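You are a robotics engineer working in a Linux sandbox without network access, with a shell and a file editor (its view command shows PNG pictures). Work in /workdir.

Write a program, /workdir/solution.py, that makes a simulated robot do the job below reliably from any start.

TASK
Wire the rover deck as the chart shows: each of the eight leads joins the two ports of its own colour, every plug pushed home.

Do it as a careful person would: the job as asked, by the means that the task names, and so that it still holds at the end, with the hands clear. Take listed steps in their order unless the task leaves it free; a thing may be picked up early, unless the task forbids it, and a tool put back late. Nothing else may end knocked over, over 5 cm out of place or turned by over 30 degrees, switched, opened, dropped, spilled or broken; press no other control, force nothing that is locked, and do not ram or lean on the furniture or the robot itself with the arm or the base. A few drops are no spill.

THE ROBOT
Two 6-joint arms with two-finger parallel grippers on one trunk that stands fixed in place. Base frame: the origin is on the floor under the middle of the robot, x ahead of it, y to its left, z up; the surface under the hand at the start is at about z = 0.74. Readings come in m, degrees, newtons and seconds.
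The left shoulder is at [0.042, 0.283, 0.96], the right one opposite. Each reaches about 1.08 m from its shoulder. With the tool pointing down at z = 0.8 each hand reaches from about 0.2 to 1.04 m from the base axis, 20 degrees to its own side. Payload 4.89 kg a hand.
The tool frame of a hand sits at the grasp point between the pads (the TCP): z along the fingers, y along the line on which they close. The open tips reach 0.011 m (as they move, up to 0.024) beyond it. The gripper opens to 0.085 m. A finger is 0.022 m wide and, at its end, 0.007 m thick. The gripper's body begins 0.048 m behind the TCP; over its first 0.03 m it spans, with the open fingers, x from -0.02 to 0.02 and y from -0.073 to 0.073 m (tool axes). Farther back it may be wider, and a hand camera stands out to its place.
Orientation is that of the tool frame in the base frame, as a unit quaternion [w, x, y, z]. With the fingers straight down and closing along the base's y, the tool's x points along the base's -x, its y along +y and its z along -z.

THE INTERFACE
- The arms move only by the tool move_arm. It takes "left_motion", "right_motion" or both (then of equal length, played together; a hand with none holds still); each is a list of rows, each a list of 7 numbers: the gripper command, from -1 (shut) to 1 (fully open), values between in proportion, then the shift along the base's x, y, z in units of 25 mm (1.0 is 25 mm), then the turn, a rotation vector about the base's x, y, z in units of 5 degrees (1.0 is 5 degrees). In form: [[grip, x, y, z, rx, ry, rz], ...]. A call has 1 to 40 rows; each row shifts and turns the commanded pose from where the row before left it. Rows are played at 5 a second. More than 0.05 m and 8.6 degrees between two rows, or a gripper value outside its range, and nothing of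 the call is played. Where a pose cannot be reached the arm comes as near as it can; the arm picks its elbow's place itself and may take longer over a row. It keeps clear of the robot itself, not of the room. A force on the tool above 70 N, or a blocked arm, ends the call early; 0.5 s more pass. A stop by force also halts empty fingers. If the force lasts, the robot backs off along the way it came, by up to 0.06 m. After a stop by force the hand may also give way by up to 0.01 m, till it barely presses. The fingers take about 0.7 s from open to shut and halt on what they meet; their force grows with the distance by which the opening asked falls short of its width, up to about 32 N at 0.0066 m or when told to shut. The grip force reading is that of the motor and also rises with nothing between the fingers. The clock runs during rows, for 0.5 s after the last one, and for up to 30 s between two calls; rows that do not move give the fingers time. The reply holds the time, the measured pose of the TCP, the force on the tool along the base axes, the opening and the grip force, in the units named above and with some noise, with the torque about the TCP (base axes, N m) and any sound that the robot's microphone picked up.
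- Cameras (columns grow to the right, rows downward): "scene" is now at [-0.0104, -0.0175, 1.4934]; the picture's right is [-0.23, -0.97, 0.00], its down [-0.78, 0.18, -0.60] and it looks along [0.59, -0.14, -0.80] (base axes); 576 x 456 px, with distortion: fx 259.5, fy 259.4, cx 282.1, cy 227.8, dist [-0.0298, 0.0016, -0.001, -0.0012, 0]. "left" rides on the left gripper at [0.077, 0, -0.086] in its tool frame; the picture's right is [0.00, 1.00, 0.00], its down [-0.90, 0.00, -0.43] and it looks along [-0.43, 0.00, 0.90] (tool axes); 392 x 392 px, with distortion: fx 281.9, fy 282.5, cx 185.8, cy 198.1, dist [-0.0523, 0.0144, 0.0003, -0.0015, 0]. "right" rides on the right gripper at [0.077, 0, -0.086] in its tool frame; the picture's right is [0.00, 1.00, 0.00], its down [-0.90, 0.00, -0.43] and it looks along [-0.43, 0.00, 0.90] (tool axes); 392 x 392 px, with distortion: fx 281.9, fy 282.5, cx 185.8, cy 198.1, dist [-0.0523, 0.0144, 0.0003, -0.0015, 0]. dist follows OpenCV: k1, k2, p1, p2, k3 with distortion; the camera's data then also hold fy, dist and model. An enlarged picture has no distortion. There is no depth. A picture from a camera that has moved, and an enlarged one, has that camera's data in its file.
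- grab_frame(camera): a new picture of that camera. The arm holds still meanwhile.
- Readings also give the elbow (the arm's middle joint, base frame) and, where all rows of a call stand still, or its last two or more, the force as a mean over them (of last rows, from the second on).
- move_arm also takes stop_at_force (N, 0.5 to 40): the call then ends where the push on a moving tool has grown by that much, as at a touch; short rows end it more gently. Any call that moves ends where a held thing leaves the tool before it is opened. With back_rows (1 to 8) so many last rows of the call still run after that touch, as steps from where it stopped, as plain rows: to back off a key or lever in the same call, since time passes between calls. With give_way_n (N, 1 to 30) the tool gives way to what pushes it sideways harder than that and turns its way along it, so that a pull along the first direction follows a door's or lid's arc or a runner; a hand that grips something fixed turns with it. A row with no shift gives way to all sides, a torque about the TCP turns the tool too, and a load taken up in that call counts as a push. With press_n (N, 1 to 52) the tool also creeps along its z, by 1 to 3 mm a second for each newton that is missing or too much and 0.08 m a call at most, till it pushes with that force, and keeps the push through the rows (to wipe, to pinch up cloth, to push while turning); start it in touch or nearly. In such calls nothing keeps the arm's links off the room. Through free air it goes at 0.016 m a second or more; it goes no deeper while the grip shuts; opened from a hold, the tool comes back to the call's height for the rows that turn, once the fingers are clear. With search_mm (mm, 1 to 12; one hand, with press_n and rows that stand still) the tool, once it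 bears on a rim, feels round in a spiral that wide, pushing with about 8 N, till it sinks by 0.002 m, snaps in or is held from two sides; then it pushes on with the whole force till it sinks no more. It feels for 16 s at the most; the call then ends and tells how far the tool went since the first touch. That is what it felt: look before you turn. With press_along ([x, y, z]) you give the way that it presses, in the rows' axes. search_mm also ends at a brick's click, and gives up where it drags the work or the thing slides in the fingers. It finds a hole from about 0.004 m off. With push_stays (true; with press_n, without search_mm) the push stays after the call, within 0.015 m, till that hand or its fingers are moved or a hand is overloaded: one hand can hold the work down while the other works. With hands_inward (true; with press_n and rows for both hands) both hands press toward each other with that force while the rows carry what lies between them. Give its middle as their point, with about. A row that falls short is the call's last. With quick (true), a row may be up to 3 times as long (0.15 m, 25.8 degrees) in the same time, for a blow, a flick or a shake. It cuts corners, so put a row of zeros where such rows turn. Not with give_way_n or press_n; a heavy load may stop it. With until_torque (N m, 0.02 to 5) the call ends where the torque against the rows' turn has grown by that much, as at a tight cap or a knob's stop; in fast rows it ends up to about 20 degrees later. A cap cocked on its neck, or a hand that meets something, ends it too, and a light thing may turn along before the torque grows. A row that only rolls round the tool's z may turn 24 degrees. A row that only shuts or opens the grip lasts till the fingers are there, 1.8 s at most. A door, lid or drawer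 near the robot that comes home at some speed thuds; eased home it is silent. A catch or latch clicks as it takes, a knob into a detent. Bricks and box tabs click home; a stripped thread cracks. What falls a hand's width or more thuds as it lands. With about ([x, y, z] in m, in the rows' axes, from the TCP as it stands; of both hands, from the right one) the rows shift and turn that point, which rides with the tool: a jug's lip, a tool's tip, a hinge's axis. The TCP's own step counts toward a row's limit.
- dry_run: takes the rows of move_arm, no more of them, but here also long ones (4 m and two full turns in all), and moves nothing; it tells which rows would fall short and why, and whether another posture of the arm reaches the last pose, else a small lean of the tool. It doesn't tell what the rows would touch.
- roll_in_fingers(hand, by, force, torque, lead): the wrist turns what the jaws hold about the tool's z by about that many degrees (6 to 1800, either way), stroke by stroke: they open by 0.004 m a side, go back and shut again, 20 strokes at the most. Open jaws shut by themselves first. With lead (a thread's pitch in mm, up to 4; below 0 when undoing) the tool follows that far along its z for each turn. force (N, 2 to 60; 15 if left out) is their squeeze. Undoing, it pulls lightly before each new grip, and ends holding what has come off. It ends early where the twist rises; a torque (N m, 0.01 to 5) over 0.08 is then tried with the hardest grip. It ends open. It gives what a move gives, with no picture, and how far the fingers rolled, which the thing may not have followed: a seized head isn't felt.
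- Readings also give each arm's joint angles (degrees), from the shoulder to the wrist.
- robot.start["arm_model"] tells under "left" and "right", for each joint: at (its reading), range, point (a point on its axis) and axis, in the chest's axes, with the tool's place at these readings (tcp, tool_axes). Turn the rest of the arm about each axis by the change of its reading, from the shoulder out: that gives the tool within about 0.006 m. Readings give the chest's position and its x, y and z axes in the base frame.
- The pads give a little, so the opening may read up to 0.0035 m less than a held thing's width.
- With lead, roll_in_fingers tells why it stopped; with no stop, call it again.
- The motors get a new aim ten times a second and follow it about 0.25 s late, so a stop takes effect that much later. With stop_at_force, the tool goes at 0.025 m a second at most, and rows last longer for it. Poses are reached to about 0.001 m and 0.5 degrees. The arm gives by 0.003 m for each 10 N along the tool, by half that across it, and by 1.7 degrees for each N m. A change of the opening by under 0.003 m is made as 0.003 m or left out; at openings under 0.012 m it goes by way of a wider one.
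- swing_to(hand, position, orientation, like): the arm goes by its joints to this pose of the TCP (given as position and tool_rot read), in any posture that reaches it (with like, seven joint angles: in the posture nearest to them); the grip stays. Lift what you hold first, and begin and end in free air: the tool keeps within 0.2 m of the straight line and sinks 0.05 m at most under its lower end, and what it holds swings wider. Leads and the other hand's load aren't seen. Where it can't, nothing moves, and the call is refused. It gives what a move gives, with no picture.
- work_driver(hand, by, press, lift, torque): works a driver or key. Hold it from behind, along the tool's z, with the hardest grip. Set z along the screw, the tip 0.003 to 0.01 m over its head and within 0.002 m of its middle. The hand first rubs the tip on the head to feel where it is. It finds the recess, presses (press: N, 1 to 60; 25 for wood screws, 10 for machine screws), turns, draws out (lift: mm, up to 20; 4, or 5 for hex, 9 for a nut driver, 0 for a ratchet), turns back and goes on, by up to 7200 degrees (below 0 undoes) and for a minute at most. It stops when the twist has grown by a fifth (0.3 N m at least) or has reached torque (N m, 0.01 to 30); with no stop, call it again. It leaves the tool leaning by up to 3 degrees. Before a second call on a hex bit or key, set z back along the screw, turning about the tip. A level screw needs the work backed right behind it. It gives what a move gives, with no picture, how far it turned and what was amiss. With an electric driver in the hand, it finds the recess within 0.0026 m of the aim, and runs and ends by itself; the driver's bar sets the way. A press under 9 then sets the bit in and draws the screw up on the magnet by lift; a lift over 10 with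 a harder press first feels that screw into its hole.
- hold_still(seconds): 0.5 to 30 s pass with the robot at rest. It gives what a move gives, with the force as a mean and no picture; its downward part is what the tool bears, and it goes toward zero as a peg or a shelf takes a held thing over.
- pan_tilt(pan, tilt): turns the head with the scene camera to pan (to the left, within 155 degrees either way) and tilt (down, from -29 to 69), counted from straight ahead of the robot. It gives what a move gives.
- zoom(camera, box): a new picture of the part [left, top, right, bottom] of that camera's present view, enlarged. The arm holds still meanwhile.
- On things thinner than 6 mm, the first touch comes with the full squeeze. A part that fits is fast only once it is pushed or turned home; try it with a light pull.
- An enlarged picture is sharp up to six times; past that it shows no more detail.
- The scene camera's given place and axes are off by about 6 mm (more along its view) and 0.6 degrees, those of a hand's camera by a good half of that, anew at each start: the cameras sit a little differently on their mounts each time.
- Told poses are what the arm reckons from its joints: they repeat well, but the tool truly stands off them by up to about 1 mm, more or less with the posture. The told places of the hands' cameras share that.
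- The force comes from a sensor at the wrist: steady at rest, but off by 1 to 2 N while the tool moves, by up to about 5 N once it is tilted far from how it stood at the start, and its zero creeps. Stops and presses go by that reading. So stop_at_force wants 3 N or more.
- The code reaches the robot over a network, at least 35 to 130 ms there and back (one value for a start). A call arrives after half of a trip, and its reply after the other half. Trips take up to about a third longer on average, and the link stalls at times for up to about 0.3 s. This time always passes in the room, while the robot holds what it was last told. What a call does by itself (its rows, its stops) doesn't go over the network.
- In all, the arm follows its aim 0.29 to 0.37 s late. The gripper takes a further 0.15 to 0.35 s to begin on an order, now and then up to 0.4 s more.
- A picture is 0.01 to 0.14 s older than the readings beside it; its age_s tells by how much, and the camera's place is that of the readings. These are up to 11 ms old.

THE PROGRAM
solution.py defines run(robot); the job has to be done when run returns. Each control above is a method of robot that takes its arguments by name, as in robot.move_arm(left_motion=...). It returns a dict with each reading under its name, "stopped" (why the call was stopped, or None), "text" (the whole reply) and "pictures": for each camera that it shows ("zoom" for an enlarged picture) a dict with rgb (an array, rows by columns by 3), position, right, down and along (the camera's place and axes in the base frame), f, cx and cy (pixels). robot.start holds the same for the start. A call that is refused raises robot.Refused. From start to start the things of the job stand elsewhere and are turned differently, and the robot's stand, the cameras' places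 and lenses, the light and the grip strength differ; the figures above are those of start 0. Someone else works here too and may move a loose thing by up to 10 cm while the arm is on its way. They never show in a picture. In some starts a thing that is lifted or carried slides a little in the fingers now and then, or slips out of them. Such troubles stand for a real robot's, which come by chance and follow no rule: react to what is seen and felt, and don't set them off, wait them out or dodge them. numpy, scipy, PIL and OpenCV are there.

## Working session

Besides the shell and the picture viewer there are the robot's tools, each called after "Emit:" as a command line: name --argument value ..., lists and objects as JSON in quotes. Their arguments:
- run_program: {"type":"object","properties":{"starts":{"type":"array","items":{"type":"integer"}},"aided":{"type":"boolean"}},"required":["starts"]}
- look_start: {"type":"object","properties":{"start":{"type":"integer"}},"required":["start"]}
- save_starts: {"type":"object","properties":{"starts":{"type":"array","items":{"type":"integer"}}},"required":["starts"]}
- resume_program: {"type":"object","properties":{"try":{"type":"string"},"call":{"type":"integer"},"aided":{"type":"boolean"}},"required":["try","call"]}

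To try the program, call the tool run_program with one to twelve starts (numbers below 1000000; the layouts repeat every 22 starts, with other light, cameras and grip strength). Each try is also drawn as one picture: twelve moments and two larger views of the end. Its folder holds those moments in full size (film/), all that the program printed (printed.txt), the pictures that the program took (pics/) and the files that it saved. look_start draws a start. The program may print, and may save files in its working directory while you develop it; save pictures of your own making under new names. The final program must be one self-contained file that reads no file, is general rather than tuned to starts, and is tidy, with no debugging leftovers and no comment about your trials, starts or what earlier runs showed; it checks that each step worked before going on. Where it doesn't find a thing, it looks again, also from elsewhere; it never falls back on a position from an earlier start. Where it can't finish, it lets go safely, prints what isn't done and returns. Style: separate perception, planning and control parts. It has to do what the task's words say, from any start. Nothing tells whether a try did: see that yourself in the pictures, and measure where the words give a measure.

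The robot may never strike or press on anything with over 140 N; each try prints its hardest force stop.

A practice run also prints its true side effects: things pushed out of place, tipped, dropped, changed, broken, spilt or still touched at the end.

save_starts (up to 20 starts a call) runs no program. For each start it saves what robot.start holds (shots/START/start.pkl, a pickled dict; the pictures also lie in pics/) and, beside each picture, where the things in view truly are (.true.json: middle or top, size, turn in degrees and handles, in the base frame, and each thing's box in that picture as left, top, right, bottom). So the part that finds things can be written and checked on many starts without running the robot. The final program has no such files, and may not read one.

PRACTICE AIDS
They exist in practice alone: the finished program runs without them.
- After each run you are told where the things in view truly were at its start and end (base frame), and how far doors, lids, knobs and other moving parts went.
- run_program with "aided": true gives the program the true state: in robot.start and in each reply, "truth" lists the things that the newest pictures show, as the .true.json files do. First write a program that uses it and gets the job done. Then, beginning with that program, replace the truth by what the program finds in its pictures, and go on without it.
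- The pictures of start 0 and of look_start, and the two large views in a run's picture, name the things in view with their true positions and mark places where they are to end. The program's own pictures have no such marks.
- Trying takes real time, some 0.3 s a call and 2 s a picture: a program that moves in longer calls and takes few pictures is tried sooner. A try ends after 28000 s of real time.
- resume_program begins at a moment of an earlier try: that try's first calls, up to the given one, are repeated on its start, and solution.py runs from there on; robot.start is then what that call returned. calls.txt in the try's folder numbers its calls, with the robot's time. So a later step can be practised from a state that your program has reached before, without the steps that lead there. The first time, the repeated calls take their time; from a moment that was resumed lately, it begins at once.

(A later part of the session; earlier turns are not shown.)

View /workdir/tmp/m.png

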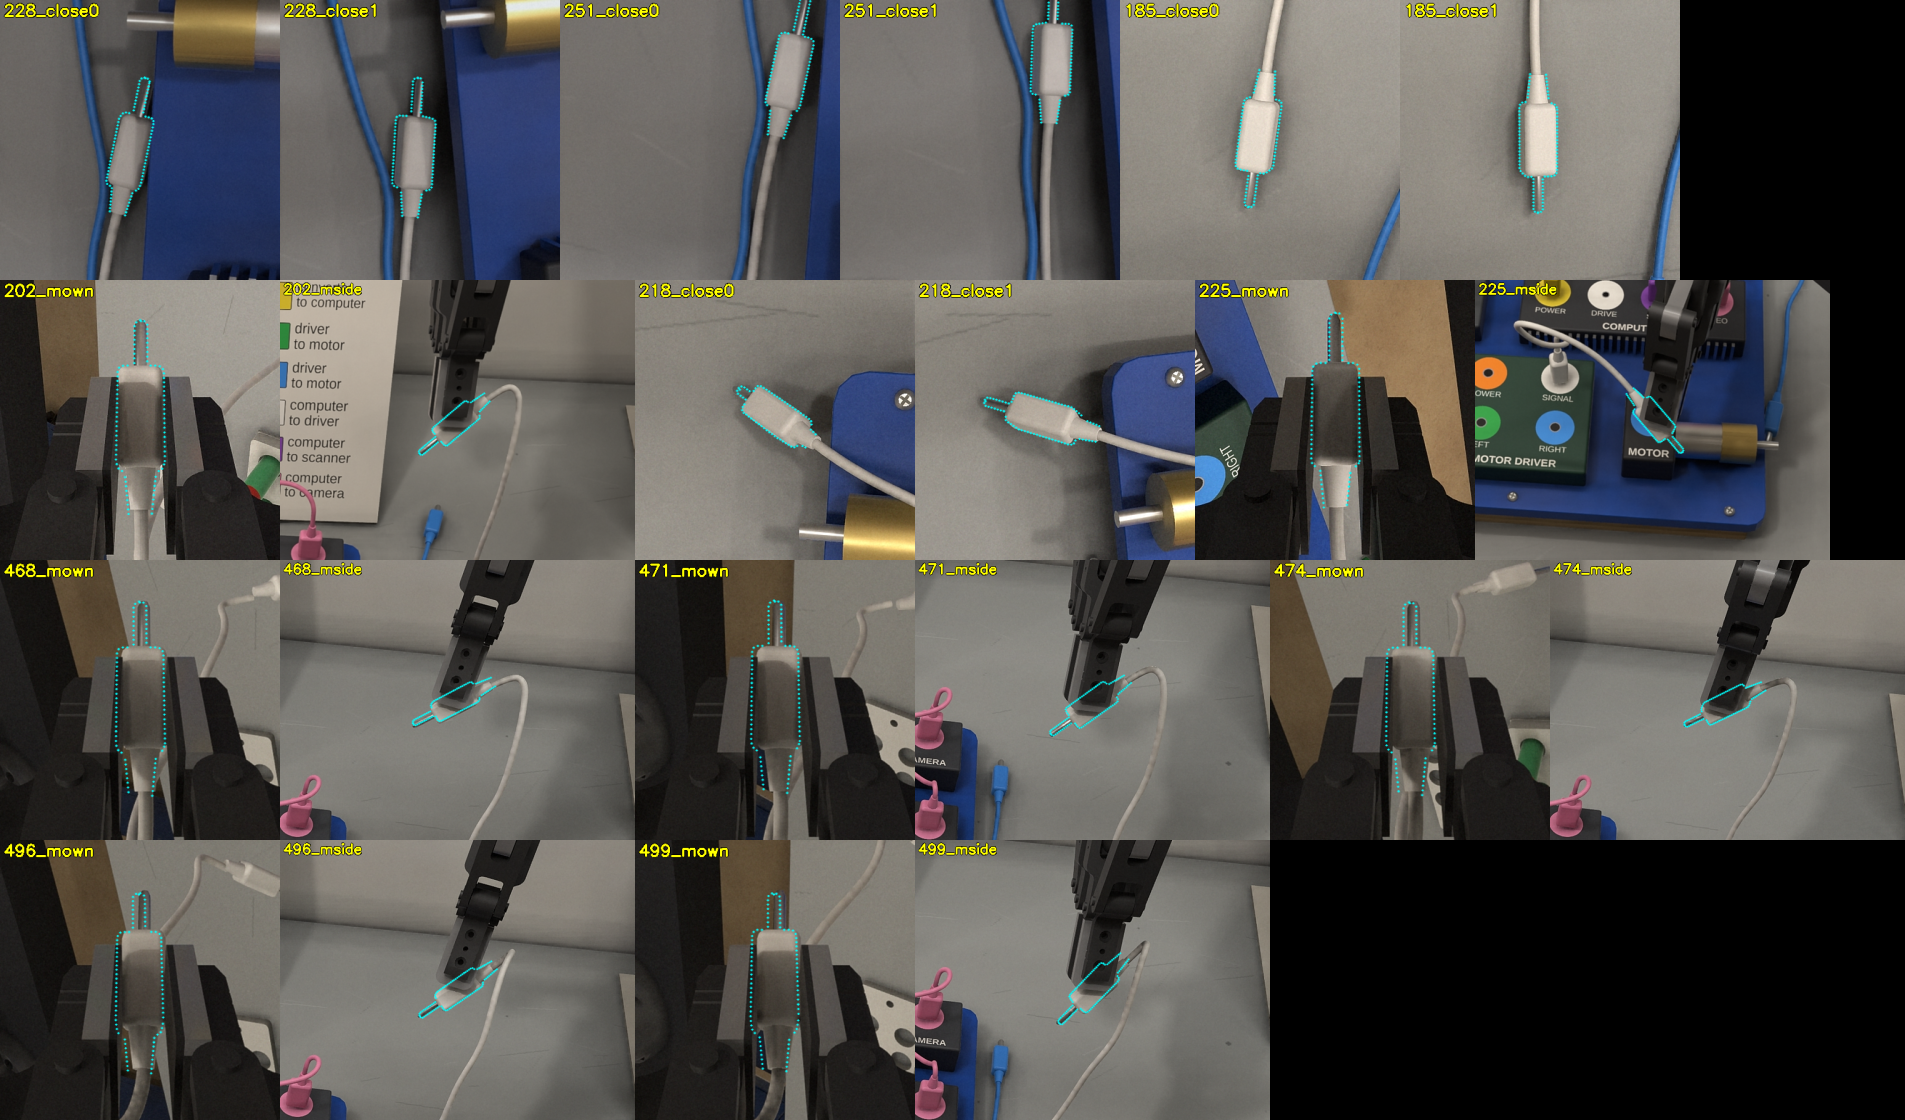

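```bash
cd /workdir && cp -r src src_012 && wc -l src/*.py && cat src/p1_model.py && cat src/dev.py && cat mk.sh lg.sh ed.py
```

```text
   32 src/dev.py
   96 src/e1.py
   82 src/e2.py
   13 src/e3.py
   16 src/e4.py
  161 src/p1_model.py
  409 src/p2_perception.py
  392 src/p3_planning.py
  127 src/p4_control.py
  442 src/p5_job.py
 1770 total
"""Wires the rover deck: each of the eight leads joins the two ports of its own colour.

The leads lie flat and the ports face up, so a plug is taken with the hand leaning over its
cable and is then stood on end. A plug that leaves no room for that is taken from above and
tipped in the fingers over the deck's edge; one that leaves no room at all is first slid clear.

Parts: model (what the things are like), perception, planning, control, and the job itself.
Lengths are in metres and angles in degrees.
"""
from dataclasses import dataclass
from functools import lru_cache
from itertools import product

import cv2
import numpy as np
from scipy import ndimage
from scipy.optimize import least_squares
from scipy.spatial.transform import Rotation

# ======================================================================================
# Model
# ======================================================================================

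MM = 0.001
X, Y, Z = np.eye(3)
TABLE_Z = 0.74
DOWN = np.diag([-1.0, 1.0, -1.0])   # fingers straight down, camera toward the robot


def turn(axis, degrees):
    return Rotation.from_rotvec(np.radians(degrees) * np.asarray(axis, float)).as_matrix()


def unit(vector):
    return vector / np.maximum(np.linalg.norm(vector, axis=-1, keepdims=True), 1e-12)


def wrap(degrees):
    return (degrees + 180.0) % 360.0 - 180.0


def heading(vector):
    return np.degrees(np.arctan2(vector[1], vector[0]))


def toward(degrees):
    """The level direction with that heading."""
    return turn(Z, degrees) @ X


def angle_between(a, b):
    return np.degrees(np.arccos(np.clip(unit(a) @ unit(b), -1.0, 1.0)))


def ramp(value, low, high):
    return np.clip((value - low) / (high - low), 0.0, 1.0)


def grid(*axes):
    """All combinations of the given coordinates, one to a row."""
    return np.stack(np.meshgrid(*axes, indexing="ij"), -1).reshape(-1, len(axes))


def ring(radius, count, z=0.0):
    angles = np.linspace(0, 2 * np.pi, count, endpoint=False)
    return np.c_[radius * np.cos(angles), radius * np.sin(angles), np.full(count, z)]


@dataclass(frozen=True, eq=False)
class Pose:
    """A frame: its origin p and its axes, the columns of R."""
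    p: np.ndarray
    R: np.ndarray

    def __call__(self, points):
        return np.asarray(points) @ self.R.T + self.p

    def __matmul__(self, other):
        return Pose(self(other.p), self.R @ other.R)

    @property
    def inv(self):
        return Pose(-self.R.T @ self.p, self.R.T)

    @property
    def axis(self):
        return self.R[:, 2]

    def shifted(self, shift):
        return Pose(self.p + shift, self.R)

    def turned(self, rotation, about):
        return Pose(about + rotation @ (self.p - about), rotation @ self.R)

    def nudged(self, step):
        """Moved by a shift and a rotation vector (radians), both in its own axes."""
        return self @ Pose(np.asarray(step[:3]), Rotation.from_rotvec(step[3:6]).as_matrix())


@dataclass(frozen=True)
class PlugKind:
    """A plug's frame sits in the middle of its body: z toward the pin, y across its width."""
    width: float
    thickness: float
    pin_length: float
    pin_width: float
    sleeve_radii: tuple

    @property
    def flat(self):
        return self.width > self.thickness

    @property
    def tip(self):
        return (BODY_HALF + self.pin_length) * Z

    def span(self, way):
        """The body's extent along a direction across it, given in the plug's frame."""
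        across = np.array([self.thickness, self.width]) - 2 * ROUNDING
        return float(np.abs(way[:2]) @ across) + 2 * ROUNDING


BODY_HALF = 13 * MM
ROUNDING = 1.5 * MM                 # of the body's edges
SLEEVE_END = -24 * MM               # where the cable leaves the plug
CABLE_LENGTH = 0.205
BARREL = PlugKind(12 * MM, 12 * MM, 9 * MM, 5.5 * MM, (4.0 * MM, 2.6 * MM))
JACK = PlugKind(12 * MM, 12 * MM, 14 * MM, 3.5 * MM, (4.0 * MM, 2.8 * MM))
FLAT = PlugKind(17 * MM, 9 * MM, 9 * MM, 12 * MM, (3.3 * MM, 2.2 * MM))
KINDS = {"red": BARREL, "orange": BARREL, "yellow": BARREL, "green": BARREL, "blue": BARREL,
         "white": JACK, "purple": FLAT, "pink": FLAT}

# The deck's frame lies on the table midway between the motors' ports, x toward the battery;
# its figures are in millimetres. Leads and ports are listed in the order of work, which leaves
# room for the leaning hand and keeps the loose ends away from the chart.
PORTS = {"yellow": ((108, 60, 54), (108, -14, 56)),
         "purple": ((108, -94, 56), (188, -60, 52)),
         "pink": ((108, -136, 56), (190, -130, 62)),
         "white": ((34, -26, 54), (108, -54, 56)),
         "blue": ((0, -92, 62), (-7, -26, 54)),
         "orange": ((108, 100, 54), (34, 26, 54)),
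         "red": ((108, 140, 54), (188, 135, 60)),
         "green": ((0, 92, 62), (-7, 26, 54))}
ALL_PORTS = [(colour, index) for colour in PORTS for index in (0, 1)]
PORT_RADIUS = 13.5 * MM             # of the coloured disc around the socket
DECK_MIDDLE = np.array([84, 0, 54]) * MM
PLATE = (-61, 229, -175, 175, 32)   # least and greatest x, least and greatest y, top
MODULES = ((71, 130, 38, 160, 54), (71, 130, -159, 8, 56), (-40, 51, -49, 49, 54),
           (-32, 19, 72, 112, 62), (-19, 7, 112, 170, 61), (-9, -3, 170, 184, 51),
           (-32, 19, -112, -72, 62), (-19, 7, -170, -112, 61), (-9, -3, -184, -170, 51),
           (160, 206, 40, 160, 60), (159, 209, -78, 14, 52), (162, 208, -33, 13, 72),
           (160, 208, -155, -105, 62))
CHART = (258, 460, -290, 345, 290)  # all the room in which the chart may stand
CHART_SLOPE = 2.75
FREE_TABLE = (-110, 360, -400, 400)


def port_place(colour, index):
    return np.array(PORTS[colour][index]) * MM


import pickle, time
np.set_printoptions(precision=2, suppress=True, linewidth=200)
_LOG = open('log.txt', 'w'); _SAVED = {}; _T0 = time.time(); _N = [0]
def trace(*a):
    print('[%d]' % _N[0], *[round(float(v), 3) if isinstance(v, (float, np.floating)) else v for v in a], file=_LOG, flush=True)
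def trace_move(arm, n, options):
    r = arm.reading
    extra = [v for k, v in r.items() if k == 'heard' or 'went' in k]
    trace('   mv', arm.side[0], r['t'], n, (arm.pose.p / MM).round(1), tool_angles(arm.side, arm.pose).round(0), 'F', arm.force, 'w', round(arm.width / MM, 1), ''.join(k[0] for k in options), extra or '', (r['stopped'] or '').replace('stopped in ', '').replace('the force on the tool changed by as much as was asked', 'FORCE').split('; the comm')[0][:110])
def keep(name, view, **more):
    pic = dict(view.picture); pic['rgb'] = np.asarray(pic['rgb'])
    _SAVED['%03d_%s' % (_N[0], name)] = dict(pic, pose=(view.pose.p, view.pose.R), gains=view.rgb.sum((0, 1)) / view.raw.sum((0, 1)), **{k: ((v.p, v.R) if isinstance(v, Pose) else v) for k, v in more.items()})
def dump():
    trace('real time', time.time() - _T0, 'cpu', time.process_time()); pickle.dump(_SAVED, open('saved.pkl', 'wb'))
class Counted:
    def __init__(s, r): s._r = r; s.start = r.start; s.Refused = r.Refused
    def __getattr__(s, k):
        def f(**kw):
            _N[0] += 1
            return getattr(s._r, k)(**kw)
        return f
def plug_str(pose, deck):
    l = deck.inv @ pose
    return '%s yaw %.0f pitch %.0f roll %.0f' % ((l.p / MM).round(1), heading(l.axis), -np.degrees(np.arcsin(l.axis[2])), np.degrees(np.arctan2(l.R[2, 1], l.R[2, 0])))
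def held_str(h):
    r = turn(Y, -slant_of(h)) @ h.R
    return 'c(%.1f,%.1f) a%.0f r%.0f' % (h.p[0] / MM, h.p[2] / MM, slant_of(h), heading(r[:, 0]))

def truth(job, colour):
    if 'truth' not in job.robot.start: return
    r = job.robot.grab_frame(camera='scene'); t = r.get('truth'); t = t['things'] if isinstance(t, dict) else t
    trace('truth', [((job.deck.inv(np.array(e['centre'])) / MM).round().astype(int).tolist(), e.get('tilt')) for e in t if e['name'] == colour + ' plug'])
#!/bin/sh
cd /workdir/src && cat p1_model.py p2_perception.py p3_planning.py p4_control.py $( [ -f p5_job.py ] && echo p5_job.py ) dev.py > ../lib.py && cat ../lib.py "$@" > ../solution.py
#!/bin/sh
# usage: lg.sh run from to [m]
f=$(ls -d /workdir/runs/$1)/log.txt
awk -v a=${2:-0} -v b=${3:-99999} '{n=substr($1,2)+0; if(n>=a&&n<=b)print}' $f | grep -v "spot\|fit_deck$( [ -z "$4" ] && echo '\| mv \|approach')" | sed 's/  */ /g; s/\[ /[/g' | cut -c1-${W:-130}
def sub(path, old, new, count=1):
    path='/workdir/src/'+path
    s=open(path).read(); assert old in s, (path, old[:60]); open(path,'w').write(s.replace(old,new,count))
def between(path, a, b, new):
    path='/workdir/src/'+path
    s=open(path).read(); i=s.index(a); j=s.index(b,i) if b else len(s); open(path,'w').write(s[:i]+new+s[j:])
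P1,P2,P3,P4,P5='p1_model.py','p2_perception.py','p3_planning.py','p4_control.py','p5_job.py'
```

```bash
cd /workdir && cat src/p2_perception.py
```

```text
# ======================================================================================
# Perception
# ======================================================================================

# hue, its tolerance below and above, least saturation
HUES = {"red": (2, 11, 11, 0.45), "orange": (25, 12, 14, 0.45), "yellow": (52, 12, 16, 0.38),
        "green": (133, 28, 22, 0.34), "blue": (211, 22, 11, 0.36),
        "purple": (283, 22, 24, 0.30), "pink": (338, 28, 13, 0.17)}


class View:
    """A picture with its camera: the pose's axes are the picture's right, down and along."""

    def __init__(self, picture, mount_error=np.zeros(6), gains=np.ones(3)):
        self.picture = picture
        self.told = Pose(np.array(picture["position"], float), Rotation.from_matrix(
            np.c_[picture["right"], picture["down"], picture["along"]]).as_matrix())
        self.pose = self.told.nudged(mount_error)
        self.f = picture["f"]
        self.centre = np.array([picture["cx"], picture["cy"]])
        self.raw = np.asarray(picture["rgb"], np.float32) / 255
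        self.rgb = self.raw * np.float32(gains)

    def project(self, points):
        local = self.pose.inv(points)
        return self.centre + self.f * local[..., :2] / np.maximum(local[..., 2:], 1e-3)

    def rays(self, pixels):
        flat = (np.asarray(pixels, float) - self.centre) / self.f
        return np.concatenate([flat, np.ones_like(flat[..., :1])], -1) @ self.pose.R.T

    def on_level(self, pixels, z):
        rays = self.rays(pixels)
        return self.pose.p + rays * ((z - self.pose.p[2]) / rays[..., 2])[..., None]

    def scale(self, point):
        """Pixels for each metre at that point."""
        return self.f / max(self.pose.inv(point)[2], 0.03)

    def shows(self, points):
        pixels = self.project(points)
        return np.all((pixels >= 0) & (pixels <= np.array(self.raw.shape[1::-1]) - 1), -1)


def sample(image, pixels, outside=0.0):
    """The image's values at those (column, row) places."""
    if image.ndim == 3:
        return np.stack([sample(image[..., i], pixels, outside) for i in range(3)], -1)
    return ndimage.map_coordinates(image, [pixels[..., 1], pixels[..., 0]], order=1, cval=outside)


def grey_gains(view, table_points):
    """The channel gains that make the table grey."""
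    points = table_points[view.shows(table_points)]
    if len(points) < 10:
        return np.ones(3)
    colours = sample(view.raw, view.project(points)) + 1e-3
    level = colours.mean(1)
    usable = (level >= np.percentile(level, 30)) & (colours.max(1) < 0.98)
    colours = colours[usable] if usable.sum() >= 10 else colours
    return 1 / np.median(colours / colours.mean(1, keepdims=True), 0)


def table_around(deck):
    beside = np.r_[-320:-190:15, 200:330:15]
    return deck(grid(np.arange(-70, 230, 15), beside, [0]) * MM)


def colour_score(view, colour, near):
    """How well each pixel fits a lead's colour, from 0 to 1, for things about as far as near."""
    scale = view.scale(near)
    smooth = cv2.GaussianBlur(view.rgb, (0, 0), float(np.clip(0.25 * MM * scale, 0.5, 1.5)))
    hue, saturation, value = cv2.split(cv2.cvtColor(smooth, cv2.COLOR_RGB2HSV))
    if colour == "white":
        light = smooth.min(2)
        size = int(np.clip(45 * MM * scale, 9, 251)) | 1
        around = cv2.medianBlur(np.uint8(np.clip(light * 200, 0, 255)), size) / np.float32(200)
        return (ramp(light / (around + 0.02), 1.08, 1.28) * ramp(saturation, 0.30, 0.18)
                * ramp(light, 0.25, 0.40))
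    middle, below, above, least = HUES[colour]
    off = wrap(hue - middle)
    return (ramp(off, -below - 3, -below + 3) * ramp(off, above + 3, above - 3)
            * ramp(saturation, least - 0.08, least + 0.08) * ramp(value, 0.06, 0.14))


def search_deck(view):
    """The deck's rough pose in an overview, and the share of its ports that show there."""
    middle = np.array([0.55, 0.0, TABLE_Z])
    step = 4 * MM
    xs, ys = np.arange(0.05, 1.1, step), np.arange(-0.7, 0.7, step)
    pixels = view.project(grid(xs, ys, [TABLE_Z + DECK_MIDDLE[2]]))
    maps = {}
    for colour in PORTS:
        seen = sample(colour_score(view, colour, middle), pixels).reshape(len(xs), len(ys))
        maps[colour] = np.maximum(ndimage.uniform_filter(seen, 5)
                                  - ndimage.uniform_filter(seen, 13), 0)
    best = (-1.0, None)
    for yaw in np.arange(-45, 46, 1.5):
        total = 0
        for colour, index in ALL_PORTS:
            cells = np.round(turn(Z, yaw) @ port_place(colour, index) / step).astype(int)
            total = total + np.roll(maps[colour], -cells[:2], (0, 1))
        i, j = np.unravel_index(np.argmax(total), total.shape)
        if total[i, j] > best[0]:
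            best = (total[i, j], Pose(np.array([xs[i], ys[j], TABLE_Z]), turn(Z, yaw)))
    return best[1], best[0] / len(ALL_PORTS)


def find_disc(view, colour, expected, reach):
    """The middle of a port's coloured disc within reach of where it is expected, or None."""
    if not view.shows(expected):
        return None
    score = colour_score(view, colour, expected) * view.rgb.max(2)
    shifts = np.arange(-reach, reach + 1e-9, 1 * MM)
    centres = expected + grid(shifts, shifts, [0])
    rim = ring(1.0, 48)
    inside, outside = (sample(score, view.project(centres[:, None] + rim * (PORT_RADIUS + d)))
                       for d in (-1.5 * MM, 2 * MM))
    centre = centres[np.argmax((inside - outside).mean(1))]
    radii = PORT_RADIUS + np.linspace(-4, 4, 65) * MM
    pixels = view.project(centre + rim[:, None] * radii[:, None])
    profile = sample(view.rgb, pixels)
    change = np.linalg.norm(ndimage.gaussian_filter1d(profile, 4, axis=1, order=1), axis=-1)
    coloured = sample(score, pixels[:, 8]) > 0.08
    edge = (centre + rim * radii[change.argmax(1), None])[coloured, :2]
    if len(edge) < 24:
        return None
    fit = least_squares(lambda c: np.r_[np.linalg.norm(edge - c[:2], axis=1) - c[2],
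                                        c[2] - PORT_RADIUS] / MM,
                        np.r_[centre[:2], PORT_RADIUS], loss="cauchy", f_scale=0.3, x_scale=MM)
    if np.sum(np.abs(fit.fun) < 0.6) < 26 or abs(fit.x[2] - PORT_RADIUS) > 1.2 * MM:
        return None
    return np.r_[fit.x[:2], expected[2]]


def sight_ports(view, deck, reach=15 * MM):
    """The ports that show in a view, as pairs of their place on the deck and their pixel."""
    places = [(colour, port_place(colour, index)) for colour, index in ALL_PORTS]
    found = [(place, find_disc(view, colour, deck(place), reach)) for colour, place in places]
    return [(place, view.project(disc)) for place, disc in found if disc is not None]


def fit_deck(views, deck, mount_spread, deck_spread):
    """Fits the deck's pose and the camera's place on its mount to the ports in some views.

    The spreads tell how far each may be off. Returns both, or None if too few ports fit.
    """
    sightings = [(view, np.array([place for place, _ in ports]), np.array([px for _, px in ports]))
                 for view in views for ports in [sight_ports(view, deck)] if len(ports) >= 5]
    if len(sightings) < max(1, len(views) - 1):
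        return None
    spread = np.r_[np.full(3, mount_spread), np.full(3, 2 * mount_spread),
                   deck_spread * np.array([1, 1, 0.01, 5])]

    def deck_at(x):
        return deck.nudged(np.r_[x[6:9], 0, 0, x[9]])

    def misses(x):
        out = []
        for view, places, pixels in sightings:
            local = view.told.nudged(x[:6]).inv(deck_at(x)(places))
            out.append((view.centre + view.f * local[:, :2] / local[:, 2:] - pixels).ravel())
        return np.concatenate(out)

    def residuals(x):
        miss = misses(x) / 0.4
        return np.r_[miss / (1 + (miss / 3) ** 2) ** 0.25, x / spread]

    x = least_squares(residuals, np.zeros(10), x_scale=MM).x
    trace("fit_deck", [len(s[1]) for s in sightings], np.median(np.abs(misses(x))), x[:3] / MM, np.degrees(x[3:6]), deck_at(x).p / MM, heading(deck_at(x).R[:, 0]))
    return (deck_at(x), x[:6]) if np.median(np.abs(misses(x))) < 1.2 else None


class PlugEvidence:
    """What a view shows of one colour; known things of that colour are left out of account."""

    def __init__(self, view, colour, near, known=()):
        self.view = view
        self.score = np.float32(colour_score(view, colour, near))
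        self.heeded = np.ones_like(self.score)
        for points in known:
            outline = cv2.convexHull(np.int32(np.clip(view.project(points), -5000, 5000).round()))
            cv2.fillConvexPoly(self.heeded, outline, 0.0)
        self.signed = (2 * self.score - 1) * self.heeded

    def blobs(self, near):
        """Pixels where the colour lies as thick as on a plug's body, the thickest first."""
        scale = self.view.scale(near)
        own = self.score * self.heeded
        thick = cv2.GaussianBlur(own, (0, 0), 4 * MM * scale)
        thick -= 0.7 * cv2.blur(own, (int(45 * MM * scale),) * 2)
        peaks = (thick == ndimage.maximum_filter(thick, int(20 * MM * scale))) & (thick > 0.33)
        rows, columns = np.nonzero(peaks)
        return np.c_[columns, rows][np.argsort(-thick[rows, columns])]


def lying(yaw, pitch=0.0):
    """The axes of a plug that points along that heading, pitch below the level."""
    return turn(Z, yaw) @ turn(Y, 90 + pitch) @ turn(Z, 180)


def lies_flat(kind, plug):
    """Whether a plug lies on the table with a broad face down."""
    return (abs(plug.axis[2]) < 0.12 and np.abs(plug.R[2, :2 - kind.flat]).max() > 0.94
            and plug.p[2] < TABLE_Z + kind.thickness / 2 + 2 * MM)


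def plug_parts(kind):
    """Points whose hulls are the plug's body, its cable sleeve and its pin."""
    corners = grid([-1, 1], [-1, 1], [-1, 1]) * (
        np.array([kind.thickness / 2, kind.width / 2, BODY_HALF]) - ROUNDING)
    bulges = unit(grid([0, 1], [0, 1], [0, 1])[1:].astype(float)) * ROUNDING
    body = (corners[:, None] + np.sign(corners)[:, None] * bulges).reshape(-1, 3)
    sleeve = np.r_[ring(kind.sleeve_radii[0], 12, -BODY_HALF),
                   ring(kind.sleeve_radii[1], 12, SLEEVE_END)]
    half, tip = kind.pin_width / 2, kind.tip[2]
    if kind.flat:
        pin = grid([-2.25 * MM, 2.25 * MM], [-half, half], [BODY_HALF, tip])
    else:
        pin = np.r_[ring(half, 12, BODY_HALF), ring(half, 12, tip - half / 2),
                    ring(half / 2, 12, tip)]
    return body, sleeve, pin


def outline(parts, pose, view):
    """Points (in their own frame) on the outline of convex parts in a view, and its normals."""
    flats = [np.float32(view.project(pose(part))) for part in parts]
    hulls = [cv2.convexHull(flat, returnPoints=False).ravel() for flat in flats]
    spacing = 1.2 * MM * view.scale(pose.p)
    points, normals = [], []
    for own, part in enumerate(parts):
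        loop = np.r_[hulls[own], hulls[own][0]]
        corners, sides = part[loop], np.diff(flats[own][loop], axis=0)
        way = np.r_[0, np.cumsum(np.linalg.norm(sides, axis=1))]
        steps = np.arange(spacing / 2, way[-1], spacing)
        spots = np.stack([np.interp(steps, way, corners[:, i]) for i in range(3)], -1)
        along = unit(sides[np.searchsorted(way, steps) - 1])
        covers = [flats[other][hulls[other]] for other in range(len(parts)) if other != own]
        free = np.array([all(cv2.pointPolygonTest(cover, (float(u), float(v)), True) < -spacing / 2
                             for cover in covers) for u, v in view.project(pose(spots))], bool)
        free &= spots[:, 2] > SLEEVE_END + 0.5 * MM
        points.append(spots[free])
        normals.append(np.c_[along[:, 1], -along[:, 0]][free])
    return np.concatenate(points), np.concatenate(normals)


def match_outline(kind, pose, evidence, reach):
    """Seeks the colour's edge across the outline: points, normals, edge pixels and weights."""
    view = evidence.view
    points, normals = outline(plug_parts(kind)[:2], pose, view)
    scale = view.scale(pose.p)
    step, gap = 0.15 * MM, 9
    offsets = np.arange(-int(reach / step) - gap, int(reach / step) + gap + 1) * step
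    lines = view.project(pose(points))[:, None] + normals[:, None] * (offsets * scale)[:, None]
    score = ndimage.uniform_filter1d(sample(evidence.score, lines), 7, axis=1)
    heeded = sample(evidence.heeded, lines)
    drop = np.maximum(score[:, :-2 * gap] - score[:, 2 * gap:], 0) * heeded[:, :-2 * gap]
    change = np.linalg.norm(ndimage.gaussian_filter1d(
        sample(view.rgb, lines), 2, axis=1, order=1), axis=-1)[:, gap:-gap]
    nearness = np.exp(-0.5 * (offsets[gap:-gap] / reach) ** 2)
    best = np.argmax(drop * np.sqrt(change) * nearness, axis=1)
    each = np.arange(len(points))
    return points, normals, lines[each, best + gap], drop[each, best]


def fit_plug(kind, start, evidences, spread, reaches=(4, 3, 2, 1.5, 1)):
    """Fits a plug's pose to its outlines. Spread (m, degrees) tells how far start is trusted.

    Returns the pose and the share of the outline that lies on the colour's edge.
    """
    spread = np.r_[spread[:3], np.radians(spread[3:])]
    step = np.zeros(6)
    for reach in reaches:
        pose = start.nudged(step)
        matches = [(e.view, e.view.scale(pose.p), *match_outline(kind, pose, e, reach * MM))
                   for e in evidences]
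        strength = np.concatenate([match[-1] for match in matches])

        def misses(trial):
            moved = start.nudged(trial)
            return np.concatenate([np.sum((view.project(moved(points)) - edge) * normals, 1) / scale
                                   for view, scale, points, normals, edge, _ in matches])

        for _ in range(3):
            miss = misses(step)
            slopes = np.stack([(misses(step + 1e-5 * d) - miss) / 1e-5 for d in np.eye(6)], 1)
            weight = strength / (1 + (miss / (0.3 * reach * MM)) ** 2) / (0.5 * MM) ** 2
            step = step - np.linalg.solve(slopes.T * weight @ slopes + np.diag(spread ** -2.0),
                                          slopes.T * weight @ miss + step / spread ** 2)
    on_edge = (np.abs(misses(step)) < 0.8 * MM) & (strength > 0.3)
    return start.nudged(step), float(np.mean(on_edge)) if len(on_edge) else 0.0


def guess_plug(kind, centres, evidences):
    """The pose, about one of the given middles, that best covers the colour in all the views."""
    body = grid([0], np.array([-1, 0, 1]) * (kind.width / 2 - 2.5 * MM), np.arange(-10, 11, 5) * MM)
    sleeve = grid([0], [-1.5 * MM, 0, 1.5 * MM], np.arange(-26, -14, 3) * MM)
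    beside = grid([0], np.array([-1, 1]) * (kind.width / 2 + 4 * MM), np.arange(-22, 15, 6) * MM)
    ahead = grid([0], [-3 * MM, 0, 3 * MM], np.array([18, 22, 26]) * MM)
    points = np.r_[body, sleeve, beside, ahead]
    signs = np.r_[np.ones(len(body) + len(sleeve)), -np.ones(len(beside) + len(ahead))]
    turns = np.array([lying(yaw, pitch) for pitch in (0, 25, 50, -25) for yaw in range(0, 360, 10)])
    spots = centres[:, None, None] + points @ turns.transpose(0, 2, 1)
    total = sum(sample(e.signed, e.view.project(spots)) @ signs for e in evidences)
    i, j = np.unravel_index(np.argmax(total), total.shape)
    return Pose(centres[i], turns[j]), total[i, j] / (len(signs) * len(evidences))


def spot_plugs(kind, near, evidences, most):
    """Rough poses of what may be plugs, seen from several places: the likeliest first."""
    levels = TABLE_Z + np.arange(4, 110, 3) * MM
    guesses = [guess_plug(kind, evidence.view.on_level(pixel, levels), evidences)
               for evidence in evidences for pixel in evidence.blobs(near)[:most]]
    poses = []
    for pose, cover in sorted(guesses, key=lambda guess: -guess[1]):
        if cover > 0.3 and all(np.linalg.norm(pose.p - other.p) > 15 * MM for other in poses):
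            trace("   spot", pose.p / MM, round(heading(pose.axis)), cover)
            poses.append(pose)
    return poses


def locate_plug(kind, near, evidences):
    """The pose of a loose plug in some close views, and how well it fits."""
    found = []
    for guess in spot_plugs(kind, near, evidences, 2)[:2]:
        for roll in (0, 45, -45, 90) if kind.flat else (0, 30, -30):
            pose, quality = fit_plug(kind, Pose(guess.p, guess.R @ turn(Z, roll)), evidences,
                                     (8 * MM, 8 * MM, 8 * MM, 20, 20, 10))
            found.append((quality - 0.03 * (roll != 0), pose))
    quality, pose = max(found, key=lambda entry: entry[0], default=(0.0, None))
    return pose, quality


def lookalikes(deck, colour, seated):
    """The hulls of the fixed things that have a lead's colour."""
    hulls = [port_place(colour, index) + ring(PORT_RADIUS + 1.5 * MM, 16) for index in (0, 1)]
    hulls += [port_place(colour, index) + np.r_[ring(11 * MM, 8), ring(11 * MM, 8, 28 * MM),
                                                ring(6 * MM, 8, 45 * MM)]
              for index in (0, 1) if (colour, index) in seated]
    return [deck(hull) for hull in hulls]


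def find_litter(views, deck, colours, centre, radius):
    """The tops (deck's frame) of the leads of those colours on the table around a place."""
    steps = np.arange(-round(radius / MM), round(radius / MM) + 1)
    cells = (grid(steps, steps, [3]) + np.r_[np.round(deck.inv(centre)[:2] / MM), 0]) * MM
    pixels = [view.project(deck(cells)).reshape(len(steps), len(steps), 2) for view in views]
    heights = np.zeros((len(steps), len(steps)))
    for colour in colours:
        seen = np.uint8(np.min([sample(colour_score(view, colour, centre), places)
                                for view, places in zip(views, pixels)], 0) > 0.5)
        for size, height in ((2, 4 * MM), (8, 12 * MM)):
            thick = cv2.morphologyEx(seen, cv2.MORPH_OPEN, np.ones((size, size), np.uint8))
            heights = np.maximum(heights, height * thick)
    cells[:, 2] = heights.ravel()
    return cells[cells[:, 2] > 0]


def edge_field(view, near):
    """The view's edges as complex numbers: strength up to 1, at twice their normals' angle."""
    scale = view.scale(near)
    smooth = cv2.GaussianBlur(np.sqrt(view.rgb + 0.02), (0, 0), max(0.3 * MM * scale, 0.9))
    across, down = (cv2.Sobel(smooth, -1, *order) * (MM * scale / 8) for order in ((1, 0), (0, 1)))
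    field = np.sum((across + 1j * down) ** 2, -1)
    strength = np.abs(field)
    nearby = ndimage.maximum_filter(strength, int(2 * MM * scale) | 1)
    return field / np.sqrt((strength + 1e-9) * (nearby + 0.06 ** 2))


def outline_support(kind, pose, shifts, evidence, edges):
    """How well a view bears a plug out at each shift of a pose: a sum over its outline."""
    view = evidence.view
    points, normals = outline(plug_parts(kind), pose, view)
    pixels = view.project(pose(points) + shifts[:, None])
    limit = np.array(edges.shape[::-1]) - 1

    def at(image, out):
        places = pixels + normals * (out * view.scale(pose.p))
        places = np.clip(places + 0.5, 0, limit).astype(np.int32)
        return image[places[..., 1], places[..., 0]]

    along = np.real(at(edges, 0) * (normals[:, 0] - 1j * normals[:, 1]) ** 2)
    coloured = points[:, 2] < BODY_HALF + 0.1 * MM
    contrast = coloured * (at(evidence.score, -1.2 * MM) - at(evidence.score, 1.2 * MM))
    return np.sum((along - 0.25 + 0.5 * contrast) * at(evidence.heeded, 0), 1) / len(points)


def fit_held(kind, held, tool, own, side, reach, swing):
    """Seeks a plug's pose between the pads, within reach and swing of where it is held to be.

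    The hand's own view tells little along its line of sight; the view from the side, if there
    is one, is trusted less across that line. Returns the pose and each view's support for it.
    """
    sight = unit((held.p - tool.inv(own.view.pose.p)) * (X + Z))
    steps = np.arange(-reach, reach + 1e-9, 0.5 * MM)
    shifts = grid(steps, steps[::2]) @ np.array([np.cross(Y, sight), sight])
    turned = [held.turned(turn(Y, angle), held.p) for angle in np.arange(-swing, swing + 1, 3)]
    supports = []
    for evidence in filter(None, (own, side)):
        edges = edge_field(evidence.view, tool(held.p))
        support = np.array([outline_support(kind, tool @ pose, shifts @ tool.R.T, evidence, edges)
                            for pose in turned])
        if evidence is side:
            support = ndimage.maximum_filter1d(support.reshape(len(turned), len(steps), -1), 9, 1)
        supports.append(support.reshape(len(turned), -1))
    i, j = np.unravel_index(np.argmax(sum(supports)), supports[0].shape)
    return turned[i].shifted(shifts[j]), [float(support[i, j]) for support in supports]
```

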